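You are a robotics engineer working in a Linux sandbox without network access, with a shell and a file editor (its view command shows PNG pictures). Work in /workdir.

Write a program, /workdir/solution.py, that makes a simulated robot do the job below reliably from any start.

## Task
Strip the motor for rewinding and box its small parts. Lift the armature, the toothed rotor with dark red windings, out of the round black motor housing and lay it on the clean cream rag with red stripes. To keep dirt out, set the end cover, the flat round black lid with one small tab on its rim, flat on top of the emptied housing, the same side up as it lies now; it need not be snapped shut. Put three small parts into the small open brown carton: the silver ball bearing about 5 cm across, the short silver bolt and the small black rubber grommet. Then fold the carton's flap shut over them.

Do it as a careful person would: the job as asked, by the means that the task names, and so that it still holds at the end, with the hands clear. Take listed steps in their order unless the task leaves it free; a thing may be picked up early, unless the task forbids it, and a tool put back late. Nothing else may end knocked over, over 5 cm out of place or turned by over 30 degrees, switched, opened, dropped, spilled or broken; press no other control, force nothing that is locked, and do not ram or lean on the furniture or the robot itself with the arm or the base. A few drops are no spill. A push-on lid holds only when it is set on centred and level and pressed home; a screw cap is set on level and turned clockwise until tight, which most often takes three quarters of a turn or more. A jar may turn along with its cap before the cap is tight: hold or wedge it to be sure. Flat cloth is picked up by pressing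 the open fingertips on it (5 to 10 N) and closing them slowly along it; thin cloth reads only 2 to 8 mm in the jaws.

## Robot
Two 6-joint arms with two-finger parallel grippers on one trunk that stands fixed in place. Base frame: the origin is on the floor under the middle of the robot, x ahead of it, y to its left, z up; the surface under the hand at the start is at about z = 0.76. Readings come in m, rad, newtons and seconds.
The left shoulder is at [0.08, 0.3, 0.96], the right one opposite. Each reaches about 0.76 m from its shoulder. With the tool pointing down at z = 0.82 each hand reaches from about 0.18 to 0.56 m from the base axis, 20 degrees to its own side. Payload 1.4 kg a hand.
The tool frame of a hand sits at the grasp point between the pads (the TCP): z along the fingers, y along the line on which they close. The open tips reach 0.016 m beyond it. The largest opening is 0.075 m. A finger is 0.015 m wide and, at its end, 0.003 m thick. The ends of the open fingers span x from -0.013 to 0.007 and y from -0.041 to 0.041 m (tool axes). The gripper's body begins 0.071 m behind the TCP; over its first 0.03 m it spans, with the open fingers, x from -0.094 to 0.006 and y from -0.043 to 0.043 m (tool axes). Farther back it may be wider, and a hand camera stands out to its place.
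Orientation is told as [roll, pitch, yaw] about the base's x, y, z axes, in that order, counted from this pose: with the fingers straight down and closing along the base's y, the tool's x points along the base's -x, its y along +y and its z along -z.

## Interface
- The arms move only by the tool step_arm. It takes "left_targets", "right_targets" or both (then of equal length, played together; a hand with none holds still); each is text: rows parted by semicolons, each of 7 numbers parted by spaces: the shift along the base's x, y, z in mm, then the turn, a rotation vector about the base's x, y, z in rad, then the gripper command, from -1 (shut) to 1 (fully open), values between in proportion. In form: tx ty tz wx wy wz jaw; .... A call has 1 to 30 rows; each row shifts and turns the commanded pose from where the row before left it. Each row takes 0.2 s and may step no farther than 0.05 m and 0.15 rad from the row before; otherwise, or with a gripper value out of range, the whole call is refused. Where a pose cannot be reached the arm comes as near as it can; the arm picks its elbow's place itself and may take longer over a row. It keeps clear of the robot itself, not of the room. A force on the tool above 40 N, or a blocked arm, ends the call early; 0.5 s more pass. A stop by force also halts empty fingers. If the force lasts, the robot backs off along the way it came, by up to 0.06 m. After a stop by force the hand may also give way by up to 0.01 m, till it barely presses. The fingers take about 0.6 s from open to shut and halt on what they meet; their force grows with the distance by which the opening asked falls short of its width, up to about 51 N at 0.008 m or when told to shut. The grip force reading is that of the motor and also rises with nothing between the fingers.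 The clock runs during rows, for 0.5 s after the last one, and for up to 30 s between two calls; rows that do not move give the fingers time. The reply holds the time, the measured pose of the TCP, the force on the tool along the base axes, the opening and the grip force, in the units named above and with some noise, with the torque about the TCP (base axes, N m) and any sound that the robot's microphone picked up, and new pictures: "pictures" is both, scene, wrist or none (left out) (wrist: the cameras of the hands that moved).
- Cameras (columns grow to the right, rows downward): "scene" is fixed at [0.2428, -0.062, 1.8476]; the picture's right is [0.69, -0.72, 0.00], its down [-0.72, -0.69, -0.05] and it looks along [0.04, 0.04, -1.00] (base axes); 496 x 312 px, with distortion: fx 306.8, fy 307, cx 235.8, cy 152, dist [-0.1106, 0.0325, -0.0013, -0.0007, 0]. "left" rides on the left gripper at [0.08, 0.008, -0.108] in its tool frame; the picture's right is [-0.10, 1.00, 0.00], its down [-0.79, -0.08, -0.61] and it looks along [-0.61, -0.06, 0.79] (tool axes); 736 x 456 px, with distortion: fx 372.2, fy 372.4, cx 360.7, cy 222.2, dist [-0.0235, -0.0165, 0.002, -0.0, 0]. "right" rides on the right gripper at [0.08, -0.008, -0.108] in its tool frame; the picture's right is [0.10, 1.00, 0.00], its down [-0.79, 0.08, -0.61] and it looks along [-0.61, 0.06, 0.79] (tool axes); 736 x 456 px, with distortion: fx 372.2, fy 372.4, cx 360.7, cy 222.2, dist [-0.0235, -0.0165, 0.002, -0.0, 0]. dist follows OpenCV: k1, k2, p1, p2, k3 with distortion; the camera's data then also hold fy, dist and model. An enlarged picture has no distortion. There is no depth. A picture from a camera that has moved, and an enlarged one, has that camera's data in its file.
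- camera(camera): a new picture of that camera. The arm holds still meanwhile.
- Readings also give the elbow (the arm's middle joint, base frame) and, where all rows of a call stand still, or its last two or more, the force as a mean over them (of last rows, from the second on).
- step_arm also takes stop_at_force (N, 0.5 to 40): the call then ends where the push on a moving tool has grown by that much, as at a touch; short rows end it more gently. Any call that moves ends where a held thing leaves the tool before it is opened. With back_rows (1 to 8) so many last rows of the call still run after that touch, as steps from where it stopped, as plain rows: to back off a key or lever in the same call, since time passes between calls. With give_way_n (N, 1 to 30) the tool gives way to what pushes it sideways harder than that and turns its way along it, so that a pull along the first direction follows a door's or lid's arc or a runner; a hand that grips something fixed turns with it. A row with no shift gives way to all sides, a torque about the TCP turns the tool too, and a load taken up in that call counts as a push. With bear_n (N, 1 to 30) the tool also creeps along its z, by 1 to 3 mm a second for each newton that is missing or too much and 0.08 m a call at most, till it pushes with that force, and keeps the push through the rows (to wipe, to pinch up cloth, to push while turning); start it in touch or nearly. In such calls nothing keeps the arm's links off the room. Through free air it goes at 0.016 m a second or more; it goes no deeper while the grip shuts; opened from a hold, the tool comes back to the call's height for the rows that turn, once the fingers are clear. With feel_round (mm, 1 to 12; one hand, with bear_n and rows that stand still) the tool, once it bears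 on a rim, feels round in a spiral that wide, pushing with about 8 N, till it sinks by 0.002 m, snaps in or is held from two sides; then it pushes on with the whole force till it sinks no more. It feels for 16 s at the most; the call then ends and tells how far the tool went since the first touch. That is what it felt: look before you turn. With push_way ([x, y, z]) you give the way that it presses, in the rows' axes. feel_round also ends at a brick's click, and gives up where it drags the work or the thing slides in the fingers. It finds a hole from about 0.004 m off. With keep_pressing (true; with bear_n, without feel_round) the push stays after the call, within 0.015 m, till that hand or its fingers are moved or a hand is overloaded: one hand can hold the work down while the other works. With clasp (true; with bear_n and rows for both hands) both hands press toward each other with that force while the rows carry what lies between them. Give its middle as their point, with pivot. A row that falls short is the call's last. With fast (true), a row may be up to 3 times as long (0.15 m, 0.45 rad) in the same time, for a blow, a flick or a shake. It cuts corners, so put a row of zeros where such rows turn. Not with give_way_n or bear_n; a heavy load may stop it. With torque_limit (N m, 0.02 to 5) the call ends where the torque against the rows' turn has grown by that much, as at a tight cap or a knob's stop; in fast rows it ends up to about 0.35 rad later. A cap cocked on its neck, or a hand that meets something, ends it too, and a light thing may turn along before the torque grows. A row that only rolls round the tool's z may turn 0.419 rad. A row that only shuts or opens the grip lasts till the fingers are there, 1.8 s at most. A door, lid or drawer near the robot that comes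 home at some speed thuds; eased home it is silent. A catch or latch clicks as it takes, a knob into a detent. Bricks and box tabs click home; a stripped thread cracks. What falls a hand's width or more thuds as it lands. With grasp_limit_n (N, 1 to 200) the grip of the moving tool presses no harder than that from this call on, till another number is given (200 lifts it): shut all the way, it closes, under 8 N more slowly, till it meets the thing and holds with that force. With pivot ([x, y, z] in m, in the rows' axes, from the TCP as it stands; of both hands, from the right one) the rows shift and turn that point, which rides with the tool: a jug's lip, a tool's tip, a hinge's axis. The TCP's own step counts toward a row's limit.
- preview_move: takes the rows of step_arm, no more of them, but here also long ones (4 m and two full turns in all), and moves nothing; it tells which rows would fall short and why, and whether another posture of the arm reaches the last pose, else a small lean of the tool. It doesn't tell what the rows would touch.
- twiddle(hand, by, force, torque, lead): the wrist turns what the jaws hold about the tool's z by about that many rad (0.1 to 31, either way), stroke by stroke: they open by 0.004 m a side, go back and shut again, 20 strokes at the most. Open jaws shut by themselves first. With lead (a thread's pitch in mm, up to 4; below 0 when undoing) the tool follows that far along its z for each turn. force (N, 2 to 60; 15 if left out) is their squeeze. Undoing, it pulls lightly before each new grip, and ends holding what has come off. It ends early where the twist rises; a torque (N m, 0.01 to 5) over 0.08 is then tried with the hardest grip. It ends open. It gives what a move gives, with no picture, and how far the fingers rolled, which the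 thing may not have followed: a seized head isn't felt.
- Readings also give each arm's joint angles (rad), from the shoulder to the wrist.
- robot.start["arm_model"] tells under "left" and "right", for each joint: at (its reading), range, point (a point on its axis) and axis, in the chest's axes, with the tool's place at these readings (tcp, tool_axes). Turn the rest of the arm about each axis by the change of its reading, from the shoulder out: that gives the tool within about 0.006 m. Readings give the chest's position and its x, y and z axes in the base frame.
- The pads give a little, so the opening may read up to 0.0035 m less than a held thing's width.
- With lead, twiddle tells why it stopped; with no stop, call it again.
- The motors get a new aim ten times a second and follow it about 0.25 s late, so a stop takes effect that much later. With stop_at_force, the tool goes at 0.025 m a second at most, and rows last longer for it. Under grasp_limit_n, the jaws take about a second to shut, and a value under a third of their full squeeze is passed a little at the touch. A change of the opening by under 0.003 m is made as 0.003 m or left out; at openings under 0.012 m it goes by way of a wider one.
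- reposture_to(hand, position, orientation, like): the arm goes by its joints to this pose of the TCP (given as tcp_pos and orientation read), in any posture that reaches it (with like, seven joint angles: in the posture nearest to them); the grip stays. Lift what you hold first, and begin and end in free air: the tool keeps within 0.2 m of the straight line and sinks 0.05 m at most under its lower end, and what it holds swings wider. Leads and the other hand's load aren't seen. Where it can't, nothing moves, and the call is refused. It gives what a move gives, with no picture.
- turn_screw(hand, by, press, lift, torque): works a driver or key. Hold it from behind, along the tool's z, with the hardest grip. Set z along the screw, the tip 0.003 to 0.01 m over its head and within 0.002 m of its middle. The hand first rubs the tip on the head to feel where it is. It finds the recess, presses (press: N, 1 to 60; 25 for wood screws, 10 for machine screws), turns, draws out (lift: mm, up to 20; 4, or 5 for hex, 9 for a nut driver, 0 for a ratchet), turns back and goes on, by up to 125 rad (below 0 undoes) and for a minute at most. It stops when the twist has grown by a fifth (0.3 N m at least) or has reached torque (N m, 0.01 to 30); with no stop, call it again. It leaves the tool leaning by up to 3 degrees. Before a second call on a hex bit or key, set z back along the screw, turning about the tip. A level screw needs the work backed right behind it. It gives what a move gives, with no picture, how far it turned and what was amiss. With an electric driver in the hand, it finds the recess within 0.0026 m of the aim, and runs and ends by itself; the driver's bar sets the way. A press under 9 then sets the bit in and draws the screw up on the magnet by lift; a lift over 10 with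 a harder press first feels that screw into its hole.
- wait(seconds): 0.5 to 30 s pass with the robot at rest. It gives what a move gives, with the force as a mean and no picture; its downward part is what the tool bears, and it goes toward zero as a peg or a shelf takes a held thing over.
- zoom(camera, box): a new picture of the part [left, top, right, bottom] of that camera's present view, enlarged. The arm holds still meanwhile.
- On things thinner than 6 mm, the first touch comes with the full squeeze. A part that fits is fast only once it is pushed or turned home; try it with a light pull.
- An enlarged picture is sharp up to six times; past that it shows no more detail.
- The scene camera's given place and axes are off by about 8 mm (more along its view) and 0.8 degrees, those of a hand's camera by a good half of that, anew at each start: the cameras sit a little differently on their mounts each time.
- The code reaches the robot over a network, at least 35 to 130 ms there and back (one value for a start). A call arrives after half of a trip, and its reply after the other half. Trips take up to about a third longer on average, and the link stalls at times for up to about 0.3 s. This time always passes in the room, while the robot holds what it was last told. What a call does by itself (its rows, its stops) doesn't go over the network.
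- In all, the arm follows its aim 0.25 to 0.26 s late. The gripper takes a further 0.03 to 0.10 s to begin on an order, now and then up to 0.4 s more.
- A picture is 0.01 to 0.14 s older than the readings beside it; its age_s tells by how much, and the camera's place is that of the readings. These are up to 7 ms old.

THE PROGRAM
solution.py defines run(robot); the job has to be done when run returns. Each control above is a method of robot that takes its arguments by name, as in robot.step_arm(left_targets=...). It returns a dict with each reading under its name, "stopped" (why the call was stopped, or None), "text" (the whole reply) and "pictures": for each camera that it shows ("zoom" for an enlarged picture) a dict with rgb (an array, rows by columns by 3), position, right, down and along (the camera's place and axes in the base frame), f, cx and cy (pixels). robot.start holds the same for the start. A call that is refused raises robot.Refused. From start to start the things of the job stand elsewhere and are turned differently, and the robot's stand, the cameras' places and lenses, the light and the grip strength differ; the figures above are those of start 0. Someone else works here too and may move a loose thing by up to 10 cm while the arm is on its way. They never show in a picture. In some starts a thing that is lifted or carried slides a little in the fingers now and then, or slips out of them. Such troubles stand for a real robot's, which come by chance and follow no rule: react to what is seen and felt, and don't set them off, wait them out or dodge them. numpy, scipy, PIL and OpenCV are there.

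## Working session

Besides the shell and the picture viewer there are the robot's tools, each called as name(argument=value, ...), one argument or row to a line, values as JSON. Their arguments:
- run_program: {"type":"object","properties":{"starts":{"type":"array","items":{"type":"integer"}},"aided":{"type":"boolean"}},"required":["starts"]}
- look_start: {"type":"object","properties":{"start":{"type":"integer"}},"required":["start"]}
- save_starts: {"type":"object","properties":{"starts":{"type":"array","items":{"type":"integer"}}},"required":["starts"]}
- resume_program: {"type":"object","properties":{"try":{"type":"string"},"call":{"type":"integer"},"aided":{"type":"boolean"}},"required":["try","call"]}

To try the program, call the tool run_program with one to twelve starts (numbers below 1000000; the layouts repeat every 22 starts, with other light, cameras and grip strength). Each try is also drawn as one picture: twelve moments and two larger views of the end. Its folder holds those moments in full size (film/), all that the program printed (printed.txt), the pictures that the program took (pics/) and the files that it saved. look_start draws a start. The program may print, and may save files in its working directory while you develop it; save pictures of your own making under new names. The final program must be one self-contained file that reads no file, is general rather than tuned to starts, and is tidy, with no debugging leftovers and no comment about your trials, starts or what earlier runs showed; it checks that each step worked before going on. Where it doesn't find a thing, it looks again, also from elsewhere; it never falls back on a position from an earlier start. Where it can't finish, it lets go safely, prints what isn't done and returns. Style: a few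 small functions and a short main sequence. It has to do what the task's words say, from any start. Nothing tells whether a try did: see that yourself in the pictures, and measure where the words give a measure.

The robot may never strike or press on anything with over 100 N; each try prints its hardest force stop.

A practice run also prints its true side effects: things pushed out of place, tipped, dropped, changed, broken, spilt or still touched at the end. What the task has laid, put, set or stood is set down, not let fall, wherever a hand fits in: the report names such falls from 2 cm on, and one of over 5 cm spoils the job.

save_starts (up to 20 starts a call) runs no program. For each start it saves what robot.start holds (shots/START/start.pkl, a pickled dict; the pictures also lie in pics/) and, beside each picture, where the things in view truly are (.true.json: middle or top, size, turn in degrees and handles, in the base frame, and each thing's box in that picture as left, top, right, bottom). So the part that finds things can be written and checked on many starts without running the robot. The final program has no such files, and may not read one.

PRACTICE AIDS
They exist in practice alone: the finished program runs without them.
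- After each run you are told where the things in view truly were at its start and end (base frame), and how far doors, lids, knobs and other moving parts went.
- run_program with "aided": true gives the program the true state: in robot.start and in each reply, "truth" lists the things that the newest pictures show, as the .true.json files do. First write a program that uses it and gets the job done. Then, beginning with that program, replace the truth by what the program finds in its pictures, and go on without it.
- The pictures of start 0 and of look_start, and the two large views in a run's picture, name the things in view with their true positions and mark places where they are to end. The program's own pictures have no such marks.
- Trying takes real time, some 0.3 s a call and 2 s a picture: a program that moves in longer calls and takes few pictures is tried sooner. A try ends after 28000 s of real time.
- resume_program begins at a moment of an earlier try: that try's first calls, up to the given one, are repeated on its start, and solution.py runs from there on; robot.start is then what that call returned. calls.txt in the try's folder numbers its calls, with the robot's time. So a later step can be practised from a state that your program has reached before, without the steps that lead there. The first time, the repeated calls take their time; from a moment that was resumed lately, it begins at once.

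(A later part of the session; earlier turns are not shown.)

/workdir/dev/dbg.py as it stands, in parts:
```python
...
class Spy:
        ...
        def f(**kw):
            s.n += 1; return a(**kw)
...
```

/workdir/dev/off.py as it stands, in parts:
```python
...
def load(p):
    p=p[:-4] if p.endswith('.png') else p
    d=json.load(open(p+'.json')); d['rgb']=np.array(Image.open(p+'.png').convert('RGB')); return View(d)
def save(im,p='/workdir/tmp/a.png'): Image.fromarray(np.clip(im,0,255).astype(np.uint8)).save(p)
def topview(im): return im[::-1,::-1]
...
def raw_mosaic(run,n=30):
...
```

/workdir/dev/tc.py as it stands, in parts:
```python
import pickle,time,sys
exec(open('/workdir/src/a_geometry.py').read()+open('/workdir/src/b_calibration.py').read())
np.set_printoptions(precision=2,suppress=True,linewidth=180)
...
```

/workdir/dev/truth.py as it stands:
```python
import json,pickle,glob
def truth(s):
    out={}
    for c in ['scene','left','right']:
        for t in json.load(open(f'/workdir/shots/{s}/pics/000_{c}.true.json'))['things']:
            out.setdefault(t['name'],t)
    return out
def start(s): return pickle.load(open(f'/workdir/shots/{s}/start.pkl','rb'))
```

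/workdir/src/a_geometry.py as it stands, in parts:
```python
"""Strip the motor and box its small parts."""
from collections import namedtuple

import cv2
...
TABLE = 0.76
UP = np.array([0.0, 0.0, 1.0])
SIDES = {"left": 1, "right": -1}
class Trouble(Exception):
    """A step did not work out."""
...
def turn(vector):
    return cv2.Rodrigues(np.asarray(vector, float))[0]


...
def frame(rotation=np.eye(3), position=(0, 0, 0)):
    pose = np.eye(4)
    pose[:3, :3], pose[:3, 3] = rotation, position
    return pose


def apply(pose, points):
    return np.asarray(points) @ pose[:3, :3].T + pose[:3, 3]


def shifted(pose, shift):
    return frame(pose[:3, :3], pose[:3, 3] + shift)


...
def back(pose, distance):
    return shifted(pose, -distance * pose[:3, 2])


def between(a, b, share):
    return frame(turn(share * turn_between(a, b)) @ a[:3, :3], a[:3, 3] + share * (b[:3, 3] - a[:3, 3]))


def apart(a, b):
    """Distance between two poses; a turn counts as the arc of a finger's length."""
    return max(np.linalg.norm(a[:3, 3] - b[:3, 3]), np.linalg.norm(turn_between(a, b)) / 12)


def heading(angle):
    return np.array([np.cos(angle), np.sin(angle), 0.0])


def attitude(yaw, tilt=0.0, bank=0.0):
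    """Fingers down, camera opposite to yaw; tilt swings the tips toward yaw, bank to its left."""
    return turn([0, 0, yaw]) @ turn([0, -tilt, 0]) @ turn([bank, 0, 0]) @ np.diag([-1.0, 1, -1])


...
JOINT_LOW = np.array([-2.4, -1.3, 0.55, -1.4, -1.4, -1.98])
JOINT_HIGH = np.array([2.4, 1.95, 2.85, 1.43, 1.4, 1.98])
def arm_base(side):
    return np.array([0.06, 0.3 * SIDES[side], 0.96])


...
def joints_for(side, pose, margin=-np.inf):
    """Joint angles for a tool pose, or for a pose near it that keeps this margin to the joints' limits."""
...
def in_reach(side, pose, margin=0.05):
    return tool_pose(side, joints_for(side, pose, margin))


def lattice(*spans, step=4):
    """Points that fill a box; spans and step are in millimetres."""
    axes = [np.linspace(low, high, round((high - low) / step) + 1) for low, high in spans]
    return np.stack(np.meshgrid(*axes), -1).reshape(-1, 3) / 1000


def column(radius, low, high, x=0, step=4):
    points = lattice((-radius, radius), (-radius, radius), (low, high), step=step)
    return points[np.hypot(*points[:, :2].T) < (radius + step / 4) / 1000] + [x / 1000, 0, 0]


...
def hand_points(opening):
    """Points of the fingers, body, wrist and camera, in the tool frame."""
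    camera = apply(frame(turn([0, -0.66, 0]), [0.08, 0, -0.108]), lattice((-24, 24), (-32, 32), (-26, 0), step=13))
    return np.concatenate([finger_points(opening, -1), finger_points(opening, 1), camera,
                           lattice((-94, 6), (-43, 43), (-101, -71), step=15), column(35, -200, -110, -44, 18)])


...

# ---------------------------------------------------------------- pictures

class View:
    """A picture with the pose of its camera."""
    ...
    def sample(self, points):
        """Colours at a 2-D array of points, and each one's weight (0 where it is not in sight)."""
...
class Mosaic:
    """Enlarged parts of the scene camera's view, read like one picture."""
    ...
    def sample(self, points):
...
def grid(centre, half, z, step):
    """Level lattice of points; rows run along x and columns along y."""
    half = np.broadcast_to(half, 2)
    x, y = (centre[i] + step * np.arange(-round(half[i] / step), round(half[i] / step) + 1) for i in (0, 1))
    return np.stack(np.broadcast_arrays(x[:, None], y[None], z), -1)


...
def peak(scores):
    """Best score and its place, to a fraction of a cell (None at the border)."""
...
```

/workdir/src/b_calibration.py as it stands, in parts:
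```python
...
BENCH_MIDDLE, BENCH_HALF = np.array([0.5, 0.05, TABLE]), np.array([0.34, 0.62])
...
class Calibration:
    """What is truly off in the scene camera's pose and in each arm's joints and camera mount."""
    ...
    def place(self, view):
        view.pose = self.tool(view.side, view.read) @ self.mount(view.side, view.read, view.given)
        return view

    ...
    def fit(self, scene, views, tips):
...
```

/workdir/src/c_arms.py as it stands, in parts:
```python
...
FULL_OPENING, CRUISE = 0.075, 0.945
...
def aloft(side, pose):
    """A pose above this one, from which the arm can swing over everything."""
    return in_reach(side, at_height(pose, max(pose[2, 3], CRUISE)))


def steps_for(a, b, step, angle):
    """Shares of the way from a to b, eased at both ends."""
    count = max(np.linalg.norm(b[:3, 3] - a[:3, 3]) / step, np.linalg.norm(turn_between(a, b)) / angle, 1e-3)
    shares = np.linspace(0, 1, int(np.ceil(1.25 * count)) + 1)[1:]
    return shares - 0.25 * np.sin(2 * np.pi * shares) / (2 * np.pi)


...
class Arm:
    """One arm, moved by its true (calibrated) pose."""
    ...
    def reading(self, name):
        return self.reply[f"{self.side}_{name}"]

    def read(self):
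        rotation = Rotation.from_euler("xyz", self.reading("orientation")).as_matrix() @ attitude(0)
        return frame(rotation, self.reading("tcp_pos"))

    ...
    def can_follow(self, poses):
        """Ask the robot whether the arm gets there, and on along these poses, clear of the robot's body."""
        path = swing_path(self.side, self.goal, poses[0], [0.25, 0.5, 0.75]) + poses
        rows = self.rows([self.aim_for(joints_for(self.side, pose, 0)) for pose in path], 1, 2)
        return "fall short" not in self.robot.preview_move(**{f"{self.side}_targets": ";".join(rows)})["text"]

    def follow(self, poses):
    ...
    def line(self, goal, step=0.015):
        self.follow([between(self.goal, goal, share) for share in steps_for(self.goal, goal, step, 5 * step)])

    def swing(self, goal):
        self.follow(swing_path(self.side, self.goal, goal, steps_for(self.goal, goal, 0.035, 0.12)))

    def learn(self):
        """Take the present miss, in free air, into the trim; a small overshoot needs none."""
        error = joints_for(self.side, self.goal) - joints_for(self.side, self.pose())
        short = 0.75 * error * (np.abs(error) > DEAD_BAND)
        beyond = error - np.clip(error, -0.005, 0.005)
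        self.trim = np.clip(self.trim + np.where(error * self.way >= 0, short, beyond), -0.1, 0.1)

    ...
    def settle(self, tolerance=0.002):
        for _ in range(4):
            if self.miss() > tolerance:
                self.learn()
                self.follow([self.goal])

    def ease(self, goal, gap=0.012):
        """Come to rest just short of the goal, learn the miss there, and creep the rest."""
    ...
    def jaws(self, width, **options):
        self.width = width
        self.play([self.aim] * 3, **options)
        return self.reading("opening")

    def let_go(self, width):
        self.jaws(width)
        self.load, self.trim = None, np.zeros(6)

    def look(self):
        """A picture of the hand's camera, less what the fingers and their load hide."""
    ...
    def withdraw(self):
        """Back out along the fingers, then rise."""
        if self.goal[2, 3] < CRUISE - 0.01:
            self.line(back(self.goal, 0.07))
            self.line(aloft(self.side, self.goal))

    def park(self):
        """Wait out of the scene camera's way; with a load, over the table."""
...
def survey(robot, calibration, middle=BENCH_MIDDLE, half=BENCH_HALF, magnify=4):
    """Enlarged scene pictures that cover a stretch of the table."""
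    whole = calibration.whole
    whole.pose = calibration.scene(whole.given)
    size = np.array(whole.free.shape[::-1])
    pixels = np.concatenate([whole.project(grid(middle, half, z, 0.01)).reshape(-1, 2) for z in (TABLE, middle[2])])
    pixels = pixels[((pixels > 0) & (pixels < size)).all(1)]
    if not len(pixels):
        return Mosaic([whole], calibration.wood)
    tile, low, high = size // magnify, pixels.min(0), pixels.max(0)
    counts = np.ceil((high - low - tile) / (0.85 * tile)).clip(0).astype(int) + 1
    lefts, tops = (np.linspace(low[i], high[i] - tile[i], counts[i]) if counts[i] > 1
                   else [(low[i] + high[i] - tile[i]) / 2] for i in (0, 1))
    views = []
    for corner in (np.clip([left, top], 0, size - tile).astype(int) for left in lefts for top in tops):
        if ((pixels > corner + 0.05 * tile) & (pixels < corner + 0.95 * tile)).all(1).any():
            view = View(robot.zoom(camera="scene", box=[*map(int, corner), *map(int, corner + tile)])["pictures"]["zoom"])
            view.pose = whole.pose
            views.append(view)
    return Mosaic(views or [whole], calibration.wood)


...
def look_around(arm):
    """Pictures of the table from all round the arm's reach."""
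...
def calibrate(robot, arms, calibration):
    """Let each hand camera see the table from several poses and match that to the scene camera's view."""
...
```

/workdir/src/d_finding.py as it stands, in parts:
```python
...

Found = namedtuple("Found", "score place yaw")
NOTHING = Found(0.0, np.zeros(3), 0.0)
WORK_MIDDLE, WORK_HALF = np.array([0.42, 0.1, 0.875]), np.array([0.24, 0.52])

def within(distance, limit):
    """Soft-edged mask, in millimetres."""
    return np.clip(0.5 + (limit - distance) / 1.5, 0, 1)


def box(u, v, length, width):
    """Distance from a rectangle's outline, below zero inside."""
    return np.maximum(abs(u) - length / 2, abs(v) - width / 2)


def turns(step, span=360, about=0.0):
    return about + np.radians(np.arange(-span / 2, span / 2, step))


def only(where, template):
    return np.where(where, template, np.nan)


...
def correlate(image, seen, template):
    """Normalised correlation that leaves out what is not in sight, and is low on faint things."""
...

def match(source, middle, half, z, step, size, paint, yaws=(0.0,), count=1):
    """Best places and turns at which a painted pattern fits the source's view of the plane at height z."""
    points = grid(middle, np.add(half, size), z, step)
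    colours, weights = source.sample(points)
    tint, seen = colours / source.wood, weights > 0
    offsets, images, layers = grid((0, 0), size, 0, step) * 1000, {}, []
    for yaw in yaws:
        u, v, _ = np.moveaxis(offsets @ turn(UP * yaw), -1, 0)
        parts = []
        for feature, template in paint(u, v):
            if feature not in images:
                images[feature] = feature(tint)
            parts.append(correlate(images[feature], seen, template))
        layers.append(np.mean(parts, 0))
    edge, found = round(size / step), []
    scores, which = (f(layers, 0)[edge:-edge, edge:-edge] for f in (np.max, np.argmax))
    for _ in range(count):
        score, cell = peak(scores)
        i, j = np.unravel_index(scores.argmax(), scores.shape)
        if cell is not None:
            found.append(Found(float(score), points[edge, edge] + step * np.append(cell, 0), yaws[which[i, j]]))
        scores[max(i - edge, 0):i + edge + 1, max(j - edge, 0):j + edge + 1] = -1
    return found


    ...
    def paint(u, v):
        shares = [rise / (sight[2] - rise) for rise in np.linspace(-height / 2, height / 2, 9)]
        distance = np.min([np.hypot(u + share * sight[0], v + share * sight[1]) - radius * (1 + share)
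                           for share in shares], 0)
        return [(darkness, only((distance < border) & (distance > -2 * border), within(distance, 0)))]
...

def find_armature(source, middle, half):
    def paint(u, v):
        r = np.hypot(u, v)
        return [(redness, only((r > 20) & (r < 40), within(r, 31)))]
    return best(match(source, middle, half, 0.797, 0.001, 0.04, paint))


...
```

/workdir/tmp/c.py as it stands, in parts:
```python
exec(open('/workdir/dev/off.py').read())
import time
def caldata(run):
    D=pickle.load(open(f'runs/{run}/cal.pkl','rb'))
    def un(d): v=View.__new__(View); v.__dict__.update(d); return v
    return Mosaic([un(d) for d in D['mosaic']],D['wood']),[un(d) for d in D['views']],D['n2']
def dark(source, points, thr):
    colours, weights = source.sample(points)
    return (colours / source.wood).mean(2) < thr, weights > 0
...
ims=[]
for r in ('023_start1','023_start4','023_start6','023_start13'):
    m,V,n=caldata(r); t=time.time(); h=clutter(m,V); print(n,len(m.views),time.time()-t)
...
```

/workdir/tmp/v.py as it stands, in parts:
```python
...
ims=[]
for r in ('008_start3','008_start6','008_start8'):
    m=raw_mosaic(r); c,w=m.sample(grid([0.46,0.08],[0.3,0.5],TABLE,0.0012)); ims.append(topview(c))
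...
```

View /workdir/tmp/a.png

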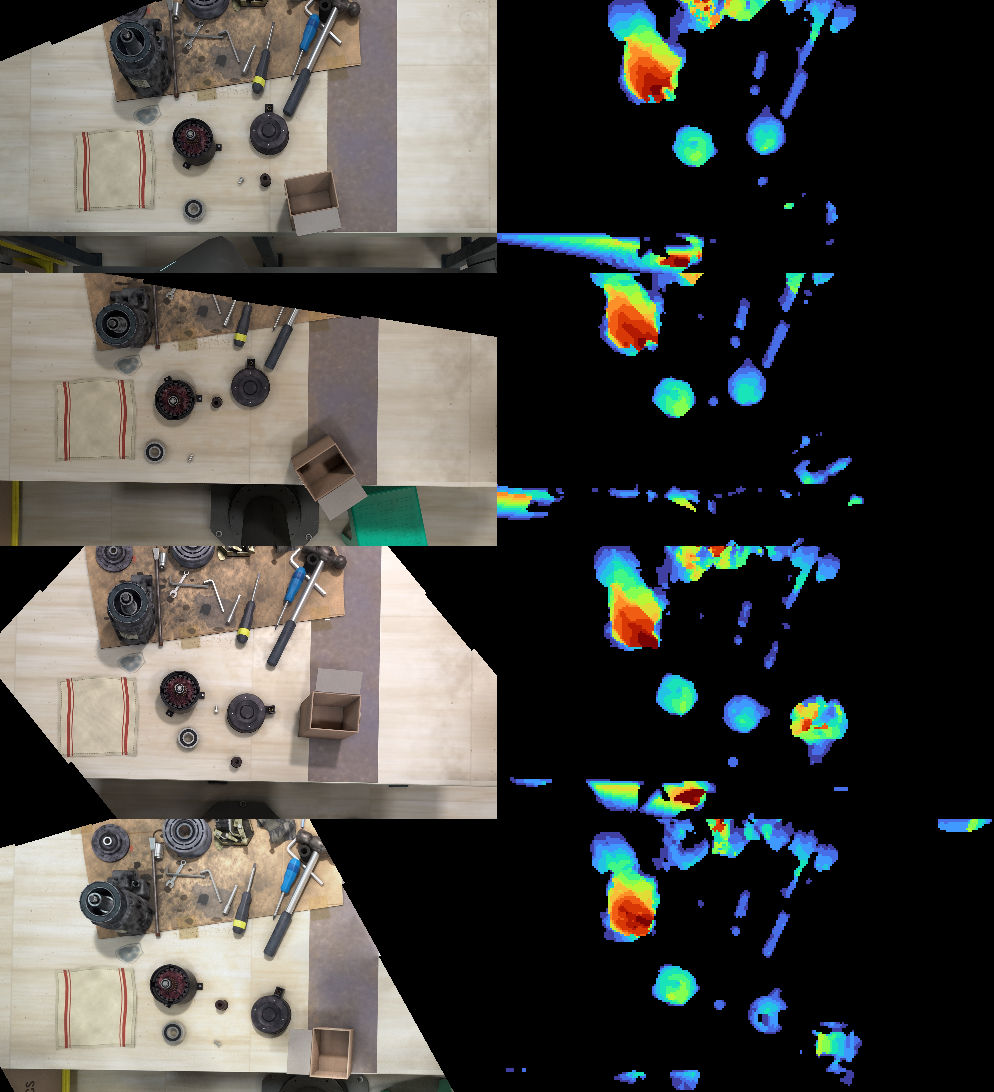

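```bash
cd /workdir; python3 - <<'E'
p='src/d_finding.py'; s=open(p).read()
head=s[:s.index('def match(')]
head=head.replace('''Found = namedtuple("Found", "score place yaw")''','''Found = namedtuple("Found", "score place yaw")  # place: the middle of the thing's foot''')
head=head.replace("WORK_MIDDLE, WORK_HALF = np.array([0.42, 0.1, 0.875]), np.array([0.24, 0.52])",
"WORK_MIDDLE, WORK_HALF = np.array([0.44, 0.1, TABLE]), np.array([0.25, 0.52])\nHOUSING_HEIGHT, CARTON_HEIGHT = 0.046, 0.115")
head=head.replace('''def turns(step, span=360, about=0.0):
    return about + np.radians(np.arange(-span / 2, span / 2, step))


''','')
body='''def match(source, middle, half, height, step, size, paint, yaws=(0.0,), count=1):
    """Best places and turns at which a painted pattern fits what the source sees at this height over the middle."""
    points = grid(middle, np.add(half, size), middle[2], step)
    colours, weights = source.sample(points + UP * height)
    tint, seen = colours / source.wood, weights > 0
    sight = source.pose[:3, 3] - middle - UP * height
    offsets, images, layers = grid((0, 0), size, 0, step) * 1000, {}, []
    for yaw in yaws:
        u, v, _ = np.moveaxis(offsets @ turn(UP * yaw), -1, 0)
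        parts = []
        for feature, template in paint(u, v, 1000 * sight @ turn(UP * yaw)):
            if feature not in images:
                images[feature] = feature(tint)
            parts.append(correlate(images[feature], seen, template))
        layers.append(np.mean(parts, 0))
    edge, found = round(size / step), []
    scores, which = (f(layers, 0)[edge:-edge, edge:-edge] for f in (np.max, np.argmax))
    for _ in range(count):
        score, cell = peak(scores)
        i, j = np.unravel_index(scores.argmax(), scores.shape)
        if cell is not None:
            found.append(Found(float(score), points[edge, edge] + step * np.append(cell, 0), yaws[which[i, j]]))
        scores[max(i - edge, 0):i + edge + 1, max(j - edge, 0):j + edge + 1] = -1
    return found


def best(candidates):
    return max(candidates, key=lambda found: found.score, default=NOTHING)


def dark_cylinders(source, middle, half, radius, height, count):
    def disc(u, v, _):
        return [(darkness, only(np.hypot(u, v) < radius + 11, within(np.hypot(u, v), radius + 2)))]

    def outline(u, v, sight):
        shares = [rise / (sight[2] - rise) for rise in np.linspace(-height / 2, height / 2, 9)]
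        distance = np.min([np.hypot(u + share * sight[0], v + share * sight[1]) - radius * (1 + share)
                           for share in shares], 0)
        return [(darkness, only((distance < 5) & (distance > -10), within(distance, 0)))]
    return [fine for rough in match(source, middle, np.add(half, 0.006), height / 2000, 0.002, radius / 1000 + 0.012, disc, count=count)
            for fine in match(source, rough.place, 0.014, height / 2000, 0.001, (radius + height / 2 + 8) / 1000, outline)]


def find_armature(source, middle, half):
    def windings(u, v, _):
        r = np.hypot(u, v)
        return [(redness, only((r > 20) & (r < 40), within(r, 31)))]
    return match(source, middle, half, 0.037, 0.001, 0.04, windings, count=2)


def find_housing(source, middle, half):
    return dark_cylinders(source, middle, half, 48, 46, 3)


def find_grommet(source, middle, half):
    return dark_cylinders(source, middle, half, 12, 22, 6)


def find_bearing(source, middle, half):
    def seal(u, v, _):
        r = np.hypot(u, v)
        return [(darkness, only(r < 27, within(abs(r - 18.2), 3)))]
    return match(source, middle, half, 0.015, 0.001, 0.027, seal, count=3)


def find_cover(source, middle, half):
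    """The cover's axis by its four screws, with the yaw toward its tab."""
    def screws(u, v, _):
        gap = np.hypot(np.maximum(abs(u), abs(v)) - 36.5, np.minimum(abs(u), abs(v)))
        return [(specks, only(gap < 6, within(gap, 1.7)))]

    def tab(u, v, _):
        return [(darkness, only((np.hypot(u, v) > 58) & (box(u - 64, v, 28, 38) < 0), within(box(u - 60, v, 24, 21), 0)))]
    found = []
    for disc in dark_cylinders(source, middle, half, 47, 29, 4):
        for top in match(source, disc.place, 0.01, 0.029, 0.0007, 0.044, screws, turns(1.5, 90)):
            for side in match(source, top.place, 0.007, 0.016, 0.001, 0.082, tab, turns(90, about=top.yaw)):
                found.append(Found(min(disc.score, top.score, side.score + 0.1), top.place, side.yaw))
    return found


def find_bolt(source, middle, half):
    """The yaw runs from the head to the tip."""
    def blob(u, v, _):
        r = np.hypot(u, v)
        return [(metal, only((r < 6) | (abs(r - 15) < 4), within(r, 8)))]

    def shape(u, v, _):
        outline = np.minimum(box(u + 6.5, v, 6, 11), box(u, v, 19, 7))
        return [(metal, only(outline < 8, within(outline, 0.5)))]
    return [fine for rough in match(source, middle, half, 0.005, 0.001, 0.02, blob, count=6)
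            for fine in match(source, rough.place, 0.006, 0.005, 0.001, 0.02, shape, turns(10))]


def find_rag(source, middle, half):
    def stripes(u, v, _):
        return [(redness, only((abs(abs(v) - 70) < 22) & (abs(u) < 115), within(box(u, abs(v) - 70, 187, 12), 0)))]
    return match(source, middle, half, 0.002, 0.003, 0.15, stripes, turns(5, 180))


def carton_fits(source, middle, half, yaws, fold):
    """The carton near a place, with its flap to the left of the yaw and folded up by this angle."""
    def shape(u, v, sight):
        slant, length = np.sin(fold) * sight[0] / sight[2], np.cos(fold) - np.sin(fold) * sight[1] / sight[2] + 1e-6
        rim = box(u, v, 107, 82)
        flap = box(u + slant * np.clip((v - 42) / length, 0, 49), v - 42 - 24.5 * length, 101, 49 * abs(length))
        return [(specks, only((rim > -8) & (rim < 1.5), within(abs(rim), 1.7))),
                (brownness, only((rim < 0) | (flap < 0), within(rim, 0) * within(-flap, 0))),
                (edges, only((flap < 5) & (flap > -14) & (abs(v - 42) > 6 * abs(length)), within(abs(flap), 2)))]
    return [fine for rough in match(source, middle, half, CARTON_HEIGHT, 0.002, 0.11, shape, yaws)
            for fine in match(source, rough.place, 0.006, CARTON_HEIGHT, 0.001, 0.11, shape, turns(0.5, 7, rough.yaw))]


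def find_carton(source, middle, half):
    def blob(u, v, _):
        return [(brownness, only(np.hypot(u, v) < 100, within(np.hypot(u, v), 55)))]
    if np.max(half) < 0.05:
        return carton_fits(source, middle, half, turns(5), 0.2)
    return [found for spot in match(source, middle, half, CARTON_HEIGHT, 0.005, 0.1, blob, count=3)
            for found in carton_fits(source, spot.place, 0.045, turns(5), 0.2)]


def find_clutter(mosaic, views):
    """Points of the dark things that stand on the table: what nearly every picture shows as dark."""
    level = grid(BENCH_MIDDLE, BENCH_HALF, TABLE, 0.005)
    heights, rises = np.zeros(level.shape[:2], np.float32), np.arange(0.01, 0.16, 0.01)
    for rise in rises:
        seen, bright = 0, 0
        for source in [mosaic, *views]:
            colours, weights = source.sample(level + UP * rise)
            seen, bright = seen + (weights > 0), bright + (weights > 0) * ((colours / source.wood).mean(2) > 0.52)
        heights[(seen >= 3) & (bright <= 0.2 * seen) & (heights > rise - 0.025)] = rise
    heights = cv2.medianBlur(heights, 3)
    return np.concatenate([level[heights > rise - 0.001] + UP * (rise - lower) for rise in rises for lower in (0, 0.005)])


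def front_edge(mosaic):
    """How far ahead the table begins."""
    points = grid([0.28, 0.1], [0.12, 0.35], TABLE, 0.003)
    colours, weights = mosaic.sample(points)
    bright = ((colours / mosaic.wood).mean(2) > 0.75).sum(1) > 0.3 * (weights > 0).sum(1)
    return points[~bright, 0, 0].max(initial=0.16)
'''
open(p,'w').write(head+body)
p='src/a_geometry.py'; s=open(p).read()
s=s.replace('''def attitude(''','''def turns(step, span=360, about=0.0):
    return about + np.radians(np.arange(-span / 2, span / 2, step))


def attitude(''')
s=s.replace("from collections import namedtuple\n","import heapq\nfrom collections import namedtuple\nfrom itertools import product\n")
open(p,'w').write(s)
p='src/c_arms.py'; s=open(p).read()
s=s.replace("for z in (TABLE, middle[2])])","for z in (TABLE, TABLE + 0.1)])")
open(p,'w').write(s)
E
cat > src/e_planning.py <<'E'

# ---------------------------------------------------------------- the things and how to hold them

def pinch(rotation, place, opening, height):
    """Tool pose with the pads round this place and the fingertips' lowest corner at this height over it."""
    corners = [[x, y * opening / 2, 0.016] for x in (-0.004, 0.007) for y in (-1, 1)]
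    pose = frame(rotation, place - 0.011 * rotation[:, 2])
    return shifted(pose, UP * (place[2] + height - apply(pose, corners)[:, 2].min()))


def armature_grasps(thing, opening):
    """By the commutator."""
    return [(tilt, pinch(attitude(yaw, tilt), thing.place, opening, 0.045)) for yaw, tilt in product(turns(20), (0, 0.15, 0.3))]


def cover_grasps(thing, opening):
    """By the tab, with the fingers' straight edges or their fins toward the cover."""
    ways = [(0, tilt, max(0.063, 0.056 + 0.02 * np.tan(tilt))) for tilt in (0, 0.2, 0.35, 0.5, 0.6)]
    ways += [(np.pi, tilt, max(0.064, 0.073 - 0.02 * tilt)) for tilt in (0.3, 0.45, 0.6)]
    return [(tilt ** 2, pinch(attitude(thing.yaw + flip, tilt), thing.place + radius * heading(thing.yaw), opening, 0.004))
            for flip, tilt, radius in ways]


def bearing_grasps(thing, opening):
    """By the wall, with one finger in the bore."""
    rotations = [(tilt, attitude(yaw, tilt)) for yaw, tilt in product(turns(20), (0, 0.2, 0.4, 0.55))]
    return [(tilt ** 2, pinch(rotation, thing.place + side * 0.019 * rotation[:, 1], opening, 0.004))
            for (tilt, rotation), side in product(rotations, (-1, 1))]


def bolt_grasps(thing, opening):
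    """Across the head."""
    head = thing.place - 0.0045 * heading(thing.yaw)
    return [(tilt ** 2 + 2 * abs(skew) + 2 * abs(bank), pinch(attitude(thing.yaw + flip + skew, tilt, bank), head, opening, 0.0015))
            for flip, skew, tilt, bank in product((0, np.pi), (0, -0.25, 0.25), (-0.2, 0, 0.2, 0.35, 0.5), (0, -0.2, 0.2))]


def grommet_grasps(thing, opening):
    return [(tilt ** 2, pinch(attitude(yaw, tilt), thing.place, opening, 0.006))
            for yaw, tilt in product(turns(20), (0, 0.2, 0.4, 0.55))]


def hollow(solid, inside):
    return solid[~inside(*abs(solid.T[:2])) | (solid[:, 2] == 0)]


CARTON_BODY = hollow(lattice((-55, 55), (-42.5, 42.5), (0, 115)), lambda u, v: (u < 0.054) & (v < 0.041))
OPEN_FLAP = apply(frame(turn([0.2, 0, 0]), [0, 0.0425, CARTON_HEIGHT]), lattice((-50, 50), (0, 49), (0, 0)))

Kind = namedtuple("Kind", "find least shape grasps opening held force", defaults=[None] * 4)
KINDS = {
    "carton": Kind(find_carton, 0.4, np.concatenate([CARTON_BODY, OPEN_FLAP])),
    "rag": Kind(find_rag, 0.35, column(1, 0, 0)),
    "armature": Kind(find_armature, 0.3, np.concatenate([column(40, 0, 45), column(14, 45, 70)]),
                     armature_grasps, 0.05, (0.022, 0.034), 200),
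    "cover": Kind(find_cover, 0.4, np.concatenate([column(47, 0, 29), lattice((47, 72), (-10, 10), (0, 16))]),
                  cover_grasps, 0.042, (0.015, 0.024), 200),
    "housing": Kind(find_housing, 0.55, hollow(column(48, 0, 46), lambda u, v: np.hypot(u, v) < 0.043)),
    "bearing": Kind(find_bearing, 0.5, column(26, 0, 15), bearing_grasps, 0.03, (0.012, 0.023), 200),
    "grommet": Kind(find_grommet, 0.6, column(13, 0, 22), grommet_grasps, 0.044, (0.012, 0.028), 20),
    "bolt": Kind(find_bolt, 0.5, lattice((-10, 10), (-5, 5), (0, 10)), bolt_grasps, 0.028, (0.004, 0.014), 200),
}


def pose_of(thing):
    return frame(turn(UP * thing.yaw), thing.place)


def points_of(name, thing):
    return apply(pose_of(thing), KINDS[name].shape)


# ---------------------------------------------------------------- planning

Way = namedtuple("Way", "cost side poses detail", defaults=[None])


def strain(side, poses):
    """Grows as the joints come near their limits, or the arm near the trunk."""
    joints = np.array([joints_for(side, pose) for pose in poses])
    margins = np.append(np.minimum(joints - JOINT_LOW, JOINT_HIGH - joints).min(0), (1.32 + SIDES[side] * joints[:, 0]).min())
    return np.inf if margins.min() < 0.02 else np.sum(np.clip(1 - margins / 0.3, 0, 1) ** 2)


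def clearance(room, points):
    return min(room.query(points, distance_upper_bound=0.03)[0].min(), 0.03)


def crowding(room, points, poses):
    """Grows as the hand comes near to things."""
    gaps = np.array([clearance(room, apply(pose, points)) for pose in poses])
    return np.inf if gaps.min() < 0.0045 else np.sum(np.clip((0.022 - gaps) / 0.015, 0, None) ** 3)


def lead_in(side, pose):
    """From aloft down to a pose, the last of it along the fingers."""
    hover = in_reach(side, back(pose, 0.07))
    top = aloft(side, hover)
    return [top, between(top, hover, 0.5), hover, in_reach(side, back(pose, 0.045)), in_reach(side, back(pose, 0.02))]


def carry_path(grasp, start, target, spin, rise, shares):
    """Poses that lift a held thing, take it level to the target while spinning it, and lower it."""
    held = frame(position=-start) @ grasp
    top = max(start[2] + rise, target[2] + 0.02)
    level = [frame(turn(UP * share * spin), np.append((start + share * (target - start))[:2], top)) @ held for share in shares]
    return [grasp, *level, frame(turn(UP * spin), target) @ held]


def rise_over(room, name, thing, target):
    """The least lift that takes a thing over all that lies on its way."""
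    points = points_of(name, thing)[::5]
    way = [np.append((target - thing.place)[:2], 0) * share for share in np.linspace(0, 1, 12)]
    return next((rise for rise in np.arange(0.025, 0.16, 0.005)
                 if min(clearance(room, points + shift + UP * rise) for shift in way) > 0.02), 0.16)


MOUTH = np.array([0.052, 0.0395])


def way_into(carton, rotation, hand, load):
    """Poses that lower hand and load into the carton, in the middle of its mouth, as deep as there is room."""
    own = turn(-UP * carton.yaw) @ rotation
    points, lowest = np.concatenate([hand, load]) @ own.T, (load @ own.T)[:, 2].min()
    poses, fall = [], np.inf
    for depth in np.arange(0.01, 0.095, 0.005):
        z = CARTON_HEIGHT - depth - lowest
        inside = points[points[:, 2] + z < CARTON_HEIGHT + 0.005, :2]
        low, high = inside.min(0), inside.max(0)
        if (MOUTH - (high - low) / 2).min() < 0.007:
            break
        poses.append(frame(rotation, apply(pose_of(carton), [*-(low + high) / 2, z])))
        fall = CARTON_HEIGHT - depth
    return fall, [shifted(pose, UP * 0.035) for pose in poses[:1]] + poses


def ways_into(carton, hand, load):
    for flip, skew, tilt, bank in product((0, np.pi), (0, -0.15, 0.15), (0, 0.1, 0.2, 0.3, 0.4, 0.5), (0, -0.1, 0.1, -0.2, 0.2)):
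        fall, poses = way_into(carton, attitude(carton.yaw + flip + skew, tilt, bank), hand, load)
        if poses:
            yield Way(20 * max(fall, 0.035) + 0.5 * (abs(skew) + abs(bank)), "right", poses[:1] + poses[:0:-3][::-1])


def flap_path(carton, rotation, along, angles):
    """The shut fingertips go under the flap and round its hinge."""
    hinge = np.array([along, 0.0425, CARTON_HEIGHT])
    spots = [hinge + [0, 0.033, -0.025]] + [hinge + 0.036 * np.array([0, np.cos(angle), np.sin(angle)]) for angle in angles]
    return [frame(rotation, apply(pose_of(carton), spot) - 0.016 * rotation[:, 2]) for spot in spots]


def ways_round_flap(carton):
    for side, bearing, slope, roll in product(SIDES, turns(22.5, 202.5, np.radians(11.25)), (0.85, 1.0, 1.15), turns(30)):
        rotation = attitude(carton.yaw - np.pi / 2 + bearing, slope) @ turn(UP * roll)
        along = -0.027 * np.sin(bearing) ** 3
        yield Way(0.2 * abs(bearing), side, flap_path(carton, rotation, along, np.radians([0, 45, 90, 135, 172])), along)
E
cat > src/f_job.py <<'E'

# ---------------------------------------------------------------- the bench

Load = namedtuple("Load", "name points")


class Bench:
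    """The arms, and what is known of the things on the table."""

    def __init__(self, robot):
        self.robot, self.calibration = robot, Calibration(robot.start["pictures"]["scene"])
        self.arms = {side: Arm(robot, side, self.calibration) for side in SIDES}
        self.things, self.boxed, self.ruled_out = {}, set(), []
        self.fold, self.setbacks, self.chance = None, 0, np.random.default_rng(0)
        self.front, self.clutter = 0.0, np.zeros((0, 3))

    def get_ready(self):
        mosaic, views = calibrate(self.robot, list(self.arms.values()), self.calibration)
        for name in KINDS:
            self.locate(name, [mosaic]) or self.locate(name, views)
        self.front, clutter = front_edge(mosaic), find_clutter(mosaic, views)
        for name, thing in self.things.items():
            distance = cKDTree(points_of(name, thing)[:, :2]).query(clutter[:, :2])[0]
            clutter = clutter[distance > 0.012 + 0.3 * KINDS[name].shape[:, 2].max()]
        self.clutter = clutter[clutter[:, 0] > self.front + 0.02]

    def plausible(self, name, found):
        others = [place for other, place in self.ruled_out if other == name]
        if name == "housing" and "cover" in self.things:
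            others.append(self.things["cover"].place)
        return found.score >= KINDS[name].least and all(np.linalg.norm(found.place - place) > 0.015 for place in others)

    def locate(self, name, sources):
        """Look for a thing where it was, and then all over."""
        last = self.things.pop(name, None)
        for middle, half in ([(last.place, 0.012)] if last else []) + [(WORK_MIDDLE, WORK_HALF)]:
            found = best(found for source in sources for found in KINDS[name].find(source, middle, half)
                         if self.plausible(name, found))
            if found.score:
                self.things[name] = found
                return found
        return None

    def look_over(self):
        for arm in self.arms.values():
            arm.park()
        mosaic = survey(self.robot, self.calibration, WORK_MIDDLE, WORK_HALF)
        held = [arm.load.name for arm in self.arms.values() if arm.load]
        for name in KINDS:
            if name == "carton" and self.fold is not None:
                self.check_flap(mosaic)
            elif name not in [*self.boxed, *held] and not (name == "housing" and self.covered()):
                self.locate(name, [mosaic])

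    def check_flap(self, source):
        carton = self.things["carton"]
        fits = [(best(carton_fits(source, carton.place, 0.03, turns(5, 55, carton.yaw), fold)), fold)
                for fold in np.radians([12, 50, 90, 125, 150, 180])]
        found, self.fold = max(fits, key=lambda fit: fit[0].score)
        if found.score:
            self.things["carton"] = found

    def covered(self):
        return "cover" in self.things and self.things["cover"].place[2] > TABLE + 0.02

    def need(self, name):
        """What the scene camera does not show is looked for with the hands' cameras."""
        for arm in self.arms.values():
            if name not in self.things and not arm.load:
                self.locate(name, look_around(arm))
        if name not in self.things:
            raise Trouble(f"the {name} is not in sight")
        return self.things[name]

    def room(self, *without):
        return cKDTree(np.concatenate(
            [self.clutter] + [points_of(name, thing) for name, thing in self.things.items() if name not in without]))

    def choose(self, ways, hindrance, limit=np.inf):
        """The cheapest way that the arm can go; after setbacks, other ways get a chance."""
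        ways = list(ways)
        queue = [(way.cost + strain(way.side, way.poses) + self.chance.uniform(0, 0.2 * self.setbacks), index, False)
                 for index, way in enumerate(ways)]
        heapq.heapify(queue)
        while queue and queue[0][0] < limit:
            cost, index, complete = heapq.heappop(queue)
            way = ways[index]
            if not complete:
                heapq.heappush(queue, (cost + hindrance(way), index, True))
            elif self.arms[way.side].can_follow([aloft(way.side, way.poses[0]), *way.poses]):
                return way._replace(cost=cost)
        return None

    def hindrance(self, name):
        """For ways that begin and end with the fingers round this thing."""
        room, hand = self.room(name), hand_points(KINDS[name].opening)
        return lambda way: crowding(room, hand, lead_in(way.side, way.poses[0]) + way.poses
                                    + (lead_in(way.side, way.poses[-1]) if len(way.poses) > 1 else []))

    def free_spot(self, name):
        """A bare place that both arms reach."""
        spots = grid([self.front + 0.17, 0.04], [0.1, 0.12], TABLE, 0.01).reshape(-1, 3)
        free = np.minimum(self.room(name).query(spots + UP * 0.02)[0], 0.12)
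        far = sum(np.clip(np.linalg.norm((spots - arm_base(side))[:, :2], axis=1) - 0.4, 0, None) for side in SIDES)
        return spots[np.argmax(free - 0.3 * far)]


# ---------------------------------------------------------------- handling

def grasps_of(name, thing):
    return KINDS[name].grasps(thing, KINDS[name].opening)


def sight(bench, arm, name, grasp):
    """Look at a thing with the hand's camera, and return the grasp for where it is now."""
    seen = best(KINDS[name].find(arm.look(), bench.things[name].place, 0.016))
    if seen.score < KINDS[name].least:
        raise Trouble(f"the {name} is not where it was")
    bench.things[name] = seen
    near = min((pose for _, pose in grasps_of(name, seen)), key=lambda pose: apart(pose, grasp))
    if apart(near, grasp) > 0.03:
        raise Trouble(f"the {name} has been turned")
    return near


def pick_up(bench, name, way):
    arm, kind, grasp = bench.arms[way.side], KINDS[name], way.poses[0]
    points = points_of(name, bench.things[name])
    middle = (points.min(0) + points.max(0)) / 2
    lookout = in_reach(arm.side, frame(grasp[:3, :3], middle + grasp[:3, :3] @ [0.015, 0, -0.1]))
    arm.width = kind.opening
    arm.swing(aloft(arm.side, lookout))
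    arm.line(lookout)
    grasp = sight(bench, arm, name, grasp)
    arm.line(in_reach(arm.side, back(grasp, 0.06)))
    if name != "cover":
        arm.line(back(grasp, 0.035))
        grasp = sight(bench, arm, name, grasp)
    arm.ease(grasp)
    if not kind.held[0] < arm.jaws(0, grasp_limit_n=kind.force) < kind.held[1]:
        arm.let_go(kind.opening)
        raise Trouble(f"the fingers missed the {name}")
    arm.load = Load(name, apply(np.linalg.inv(grasp), points_of(name, bench.things[name])))
    return grasp


def check_hold(arm):
    if arm.reading("opening") < KINDS[arm.load.name].held[0]:
        raise Trouble(f"the {arm.load.name} has slipped out")


def carry(bench, name, target, sink, sides=SIDES):
    """Take a thing level to the target and set it down there; the hand goes lower by sink, to be sure of touch."""
    thing, target = bench.things[name], target - UP * sink
    rise = rise_over(bench.room(name), name, thing, target)
    spins = [0.0] if name == "bolt" else turns(30, 270, np.radians(15))
    way = bench.choose((Way(bias + 0.1 * abs(spin), side, carry_path(grasp, thing.place, target, spin, rise, np.linspace(0, 1, 5)), spin)
                        for side, (bias, grasp), spin in product(sides, grasps_of(name, thing), spins)
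                        if strain(side, [grasp]) < np.inf), bench.hindrance(name))
    if not way:
        raise Trouble(f"there is no way to carry the {name}")
    arm, grasp = bench.arms[way.side], pick_up(bench, name, way)
    thing = bench.things[name]
    shares = steps_for(way.poses[1], way.poses[-2], 0.02, 0.1)
    _, lifted, *level, down = carry_path(grasp, thing.place, target, way.detail, rise, [0, *shares])
    arm.line(between(grasp, lifted, 0.3), 0.005)
    arm.learn()
    arm.line(lifted, 0.008)
    arm.settle(0.004)
    arm.follow(level)
    arm.settle()
    check_hold(arm)
    arm.ease(down)
    arm.let_go(KINDS[name].opening)
    bench.things[name] = Found(thing.score, target + UP * sink, thing.yaw + way.detail)


def drop_in(bench, arm):
    """Lower the load into the carton and let go of it there."""
    name, release = arm.load.name, min(arm.reading("opening") + 0.008, FULL_OPENING)

    def plan():
        way = bench.choose(ways_into(bench.need("carton"), hand_points(release), arm.load.points[::3]), lambda way: 0)
        if not way:
            raise Trouble("there is no way into the carton")
        return way.poses
    arm.swing(aloft(arm.side, plan()[0]))
    seen = best(find_carton(arm.look(), bench.things["carton"].place, 0.016))
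    if seen.score < KINDS["carton"].least:
        raise Trouble("the carton is not where it was")
    bench.things["carton"] = seen
    above, *inside = plan()
    arm.line(above)
    arm.settle()
    check_hold(arm)
    for pose in inside:
        arm.learn()
        arm.line(pose, 0.008)
    check_hold(arm)
    arm.let_go(release)
    for pose in [*inside[-2::-1], above]:
        arm.line(pose)
    if arm.jaws(0) > 0.004:
        arm.load = Load(name, KINDS[name].shape)
        raise Trouble(f"the {name} has stuck to the fingers")
    bench.boxed.add(name)
    bench.things.pop(name)


# ---------------------------------------------------------------- the job

def armature_on_rag(bench):
    offset = apply(np.linalg.inv(pose_of(bench.need("rag"))), bench.need("armature").place)
    return abs(offset[:2]).max() < 0.045


def lay_armature(bench):
    carry(bench, "armature", bench.need("rag").place, 0.005)


def cover_on_housing(bench):
    gap = np.linalg.norm((bench.need("cover").place - bench.need("housing").place)[:2])
    return bench.covered() and gap < 0.005


def set_cover(bench):
    carry(bench, "cover", bench.need("housing").place + UP * HOUSING_HEIGHT, 0.002)


def box_part(bench, name):
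    """The right hand boxes a part; one that lies too far for it is first brought nearer by the left."""
    arm = bench.arms["right"]
    if not arm.load:
        ways = (Way(bias, "right", [grasp]) for bias, grasp in grasps_of(name, bench.need(name)))
        way = bench.choose(ways, bench.hindrance(name), 0.7 + 0.5 * bench.setbacks)
        if not way:
            return carry(bench, name, bench.free_spot(name), 0.001)
        pick_up(bench, name, way)
        arm.withdraw()
        check_hold(arm)
    drop_in(bench, arm)


def flap_shut(bench):
    return bench.fold is not None and bench.fold > 3


def shut_flap(bench):
    carton, hand = bench.need("carton"), hand_points(0)
    room, body = bench.room(), cKDTree(apply(pose_of(carton), CARTON_BODY))
    way = bench.choose(ways_round_flap(carton), lambda way: (
        crowding(room, hand, lead_in(way.side, way.poses[0]) + way.poses[:1]) + crowding(body, hand, way.poses[1:])))
    if not way:
        raise Trouble("there is no way under the flap")
    arm, rotation = bench.arms[way.side], way.poses[0][:3, :3]
    under, *round_hinge = flap_path(carton, rotation, way.detail, np.radians(np.arange(-15, 166, 6)))
    shut = flap_path(carton, rotation, way.detail, [np.pi])[1]
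    shut = shifted(shut, UP * (carton.place[2] + CARTON_HEIGHT - 0.001 - apply(shut, hand[hand[:, 2] > 0.01])[:, 2].min()))
    arm.width, bench.fold = 0, 0.0
    top, _, hover, *_ = lead_in(arm.side, under)
    arm.swing(top)
    arm.line(hover)
    arm.settle()
    arm.ease(under)
    arm.follow(round_hinge)
    arm.learn()
    arm.line(shut, 0.002)
    arm.line(shifted(shut, UP * 0.03))


JOB = [("lay the armature on the rag", armature_on_rag, lay_armature),
       ("set the cover on the housing", cover_on_housing, set_cover),
       *[(f"put the {name} into the carton", lambda bench, name=name: name in bench.boxed,
          lambda bench, name=name: box_part(bench, name)) for name in ("bearing", "bolt", "grommet")],
       ("fold the flap shut", flap_shut, shut_flap)]


def recover(bench):
    for arm in bench.arms.values():
        if arm.load and arm.jaws(0) < KINDS[arm.load.name].held[0]:
            arm.let_go(KINDS[arm.load.name].opening)


def accomplish(bench, done, act):
    """Act and look again until the step is seen to be done."""
    bench.setbacks = 0
    for _ in range(8):
        try:
            if done(bench):
                return True
            act(bench)
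            bench.look_over()
        except Trouble as trouble:
            print(f"Trying again: {trouble}.")
            bench.setbacks += 1
            recover(bench)
            bench.look_over()
    return False


def run(robot):
    bench = Bench(robot)
    bench.get_ready()
    for index, (_, done, act) in enumerate(JOB):
        if not accomplish(bench, done, act):
            print("Not done: " + "; ".join(task for task, _, _ in JOB[index:]) + ".")
            return
    print("The job is done.")
E
cat > tmp/p.py <<'E'
exec(open('/workdir/dev/off.py').read())
import time
def caldata(run):
    D=pickle.load(open(f'runs/{run}/cal.pkl','rb'))
    def un(d): v=View.__new__(View); v.__dict__.update(d); return v
    return Mosaic([un(d) for d in D['mosaic']],D['wood']),[un(d) for d in D['views']]
for r in ('023_start1','023_start4','023_start6','023_start13'):
    m,V=caldata(r); print(r,'front',front_edge(m))
    for n,k in KINDS.items():
        t=time.time(); F=sorted(k.find(m,WORK_MIDDLE,WORK_HALF),key=lambda f:-f.score); t=time.time()-t
        print('  %-9s %.1fs'%(n,t),['%.2f (%d,%d) %d'%(f.score,*f.place[:2]*1000,np.degrees(f.yaw)) for f in F[:3]])
E
python3 tmp/p.py
```

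```text
023_start1 front 0.259
  carton    9.4s ['0.80 (316,-105) 101', '0.38 (594,157) 3']
  rag       1.2s ['0.62 (413,384) 0']
  armature  1.1s ['0.63 (475,178) 0', '0.34 (653,-33) 0']
  cover     2.9s ['0.71 (501,-3) 0']
  housing   0.4s ['0.80 (472,177) 0', '0.50 (499,-3) 0']
  bearing   1.0s ['0.85 (314,183) 0', '0.29 (669,181) 0', '0.27 (268,-45) 0']
  grommet   0.3s ['0.88 (386,6) 0', '0.74 (611,25) 0', '0.61 (680,114) 0']
  bolt      1.6s ['0.76 (386,68) 150', '0.74 (667,57) -20', '0.66 (627,3) 0']
023_start4 front 0.31300000000000006
  carton    7.0s ['0.71 (371,-126) 123', '0.50 (317,626) -90']
  rag       1.0s ['0.62 (471,433) 0']
  armature  0.9s ['0.71 (528,225) 0', '0.32 (362,-165) 0']
  cover     3.6s ['0.72 (556,44) 0', '0.26 (386,-175) 43']
  housing   0.4s ['0.76 (527,226) 0', '0.75 (559,44) 0']
  bearing   0.9s ['0.80 (396,280) 0', '0.26 (678,69) 0', '0.26 (293,-346) 0']
  grommet   0.3s ['0.87 (519,127) 0', '0.68 (665,73) 0', '0.58 (615,44) 0']
  bolt      1.5s ['0.75 (378,194) -29', '0.64 (664,433) 0', '0.64 (367,-54) 10']
023_start6 front 0.253
  carton    10.2s ['0.76 (403,-130) -95', '0.41 (682,-138) -181', '0.38 (615,221) 2']
  rag       1.0s ['0.60 (414,425) 0']
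  armature  0.9s ['0.72 (468,219) 0', '0.34 (653,13) 0']
  cover     3.5s ['0.71 (420,56) -82']
  housing   0.4s ['0.76 (467,219) 0', '0.60 (416,57) 0', '0.22 (428,-159) 0']
  bearing   0.9s ['0.78 (359,199) 0', '0.29 (666,222) 0', '0.27 (325,512) 0']
  grommet   0.3s ['0.89 (299,81) 0', '0.72 (676,157) 0', '0.70 (603,67) 0']
  bolt      1.5s ['0.74 (432,130) 0', '0.72 (659,96) -20', '0.64 (661,-63) 150']
023_start13 front 0.20800000000000002
  carton    10.5s ['0.67 (265,-168) -3', '0.41 (613,179) 2', '0.38 (605,-149) 123']
  rag       1.1s ['0.62 (366,431) 0']
  armature  0.9s ['0.62 (424,225) 0', '0.30 (615,5) 0']
  cover     3.9s ['0.73 (352,-9) -21', '0.29 (592,325) -7']
  housing   0.4s ['0.74 (423,224) 0', '0.55 (349,-16) 0', '0.26 (593,336) 0']
  bearing   0.9s ['0.87 (307,232) 0', '0.33 (573,67) 0', '0.29 (626,222) 0']
  grommet   0.3s ['0.90 (375,112) 0', '0.66 (508,-7) 0', '0.65 (560,70) 0']
  bolt      1.6s ['0.70 (615,104) -20', '0.69 (279,126) 50', '0.66 (662,313) -10']
```

```bash
cd /workdir; cat >> dev/off.py <<'E'
def caldata(run):
    D=pickle.load(open(f'/workdir/runs/{run}/cal.pkl','rb'))
    def un(d): v=View.__new__(View); v.__dict__.update(d); return v
    return Mosaic([un(d) for d in D['mosaic']],D['wood']),[un(d) for d in D['views']]
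E
cat > tmp/p.py <<'E'
exec(open('/workdir/dev/off.py').read())
rows=[]
M=[caldata(r)[0] for r in ('023_start1','023_start4','023_start6','023_start13')]+[raw_mosaic(r) for r in ('008_start3','008_start8','007_start11')]
for m in M:
    row=[]
    for n,k in (('bolt',5),('grommet',3)):
        F=sorted(KINDS[n].find(m,WORK_MIDDLE,WORK_HALF),key=lambda f:-f.score)[:k]
        for f in F:
            c,w=m.sample(grid(f.place,0.03,TABLE+0.005,0.0004)); c=np.ascontiguousarray(topview(c).astype(np.uint8)); cv2.putText(c,'%.2f'%f.score,(2,14),0,0.5,(255,0,0)); row.append(c)
        row+=[row[0]*0]*(k-len(F))
    rows.append(np.hstack(row))
save(np.vstack(rows))
E
python3 tmp/p.py
```

```text
Traceback (most recent call last):
  File "/workdir/tmp/p.py", line 3, in <module>
    M=[caldata(r)[0] for r in ('023_start1','023_start4','023_start6','023_start13')]+[raw_mosaic(r) for r in ('008_start3','008_start8','007_start11')]
                                                                                       ~~~~~~~~~~^^^
  File "<string>", line 37, in raw_mosaic
  File "<string>", line 201, in __init__
IndexError: list index out of range
```

View /workdir/tmp/a.png

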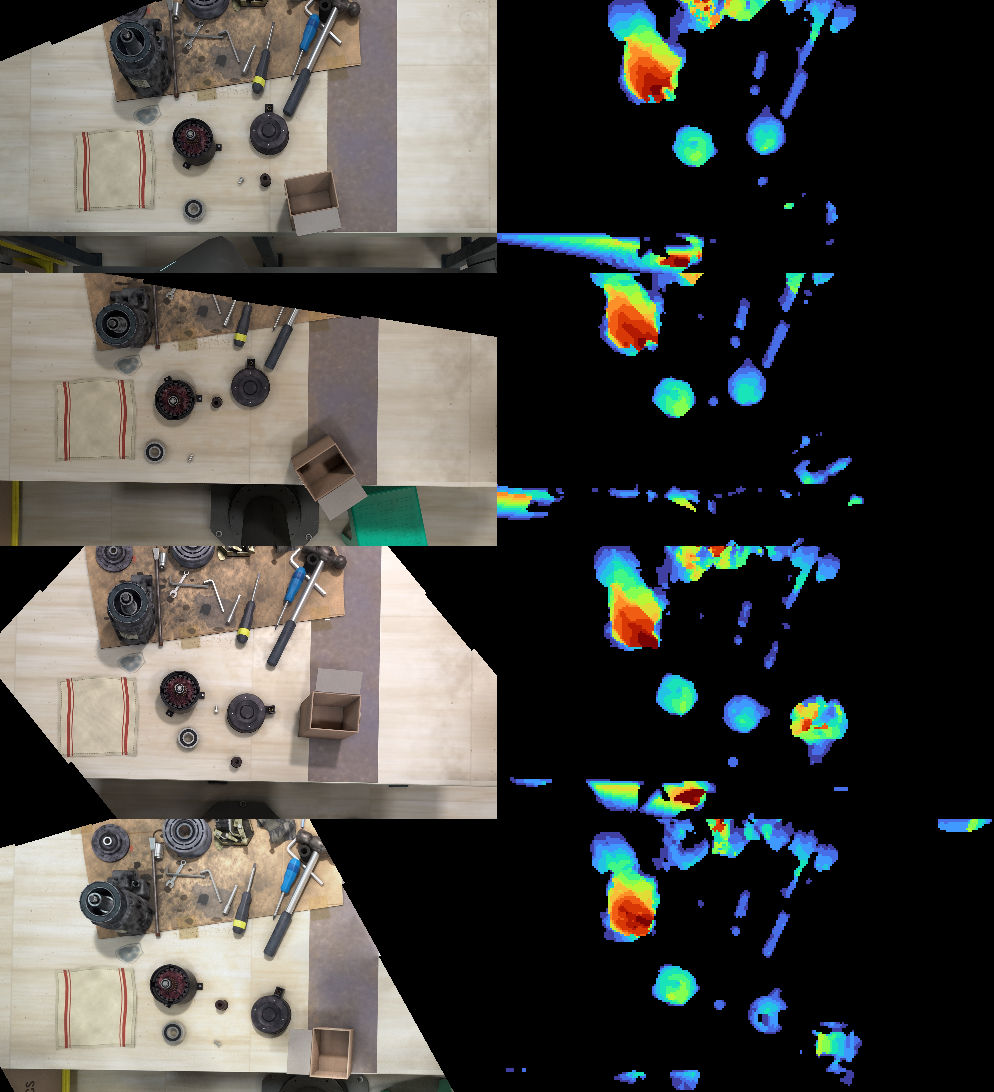

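```bash
cd /workdir; sed -i "s/,'007_start11'//" tmp/p.py; python3 tmp/p.py
```

```text
(no output)
```

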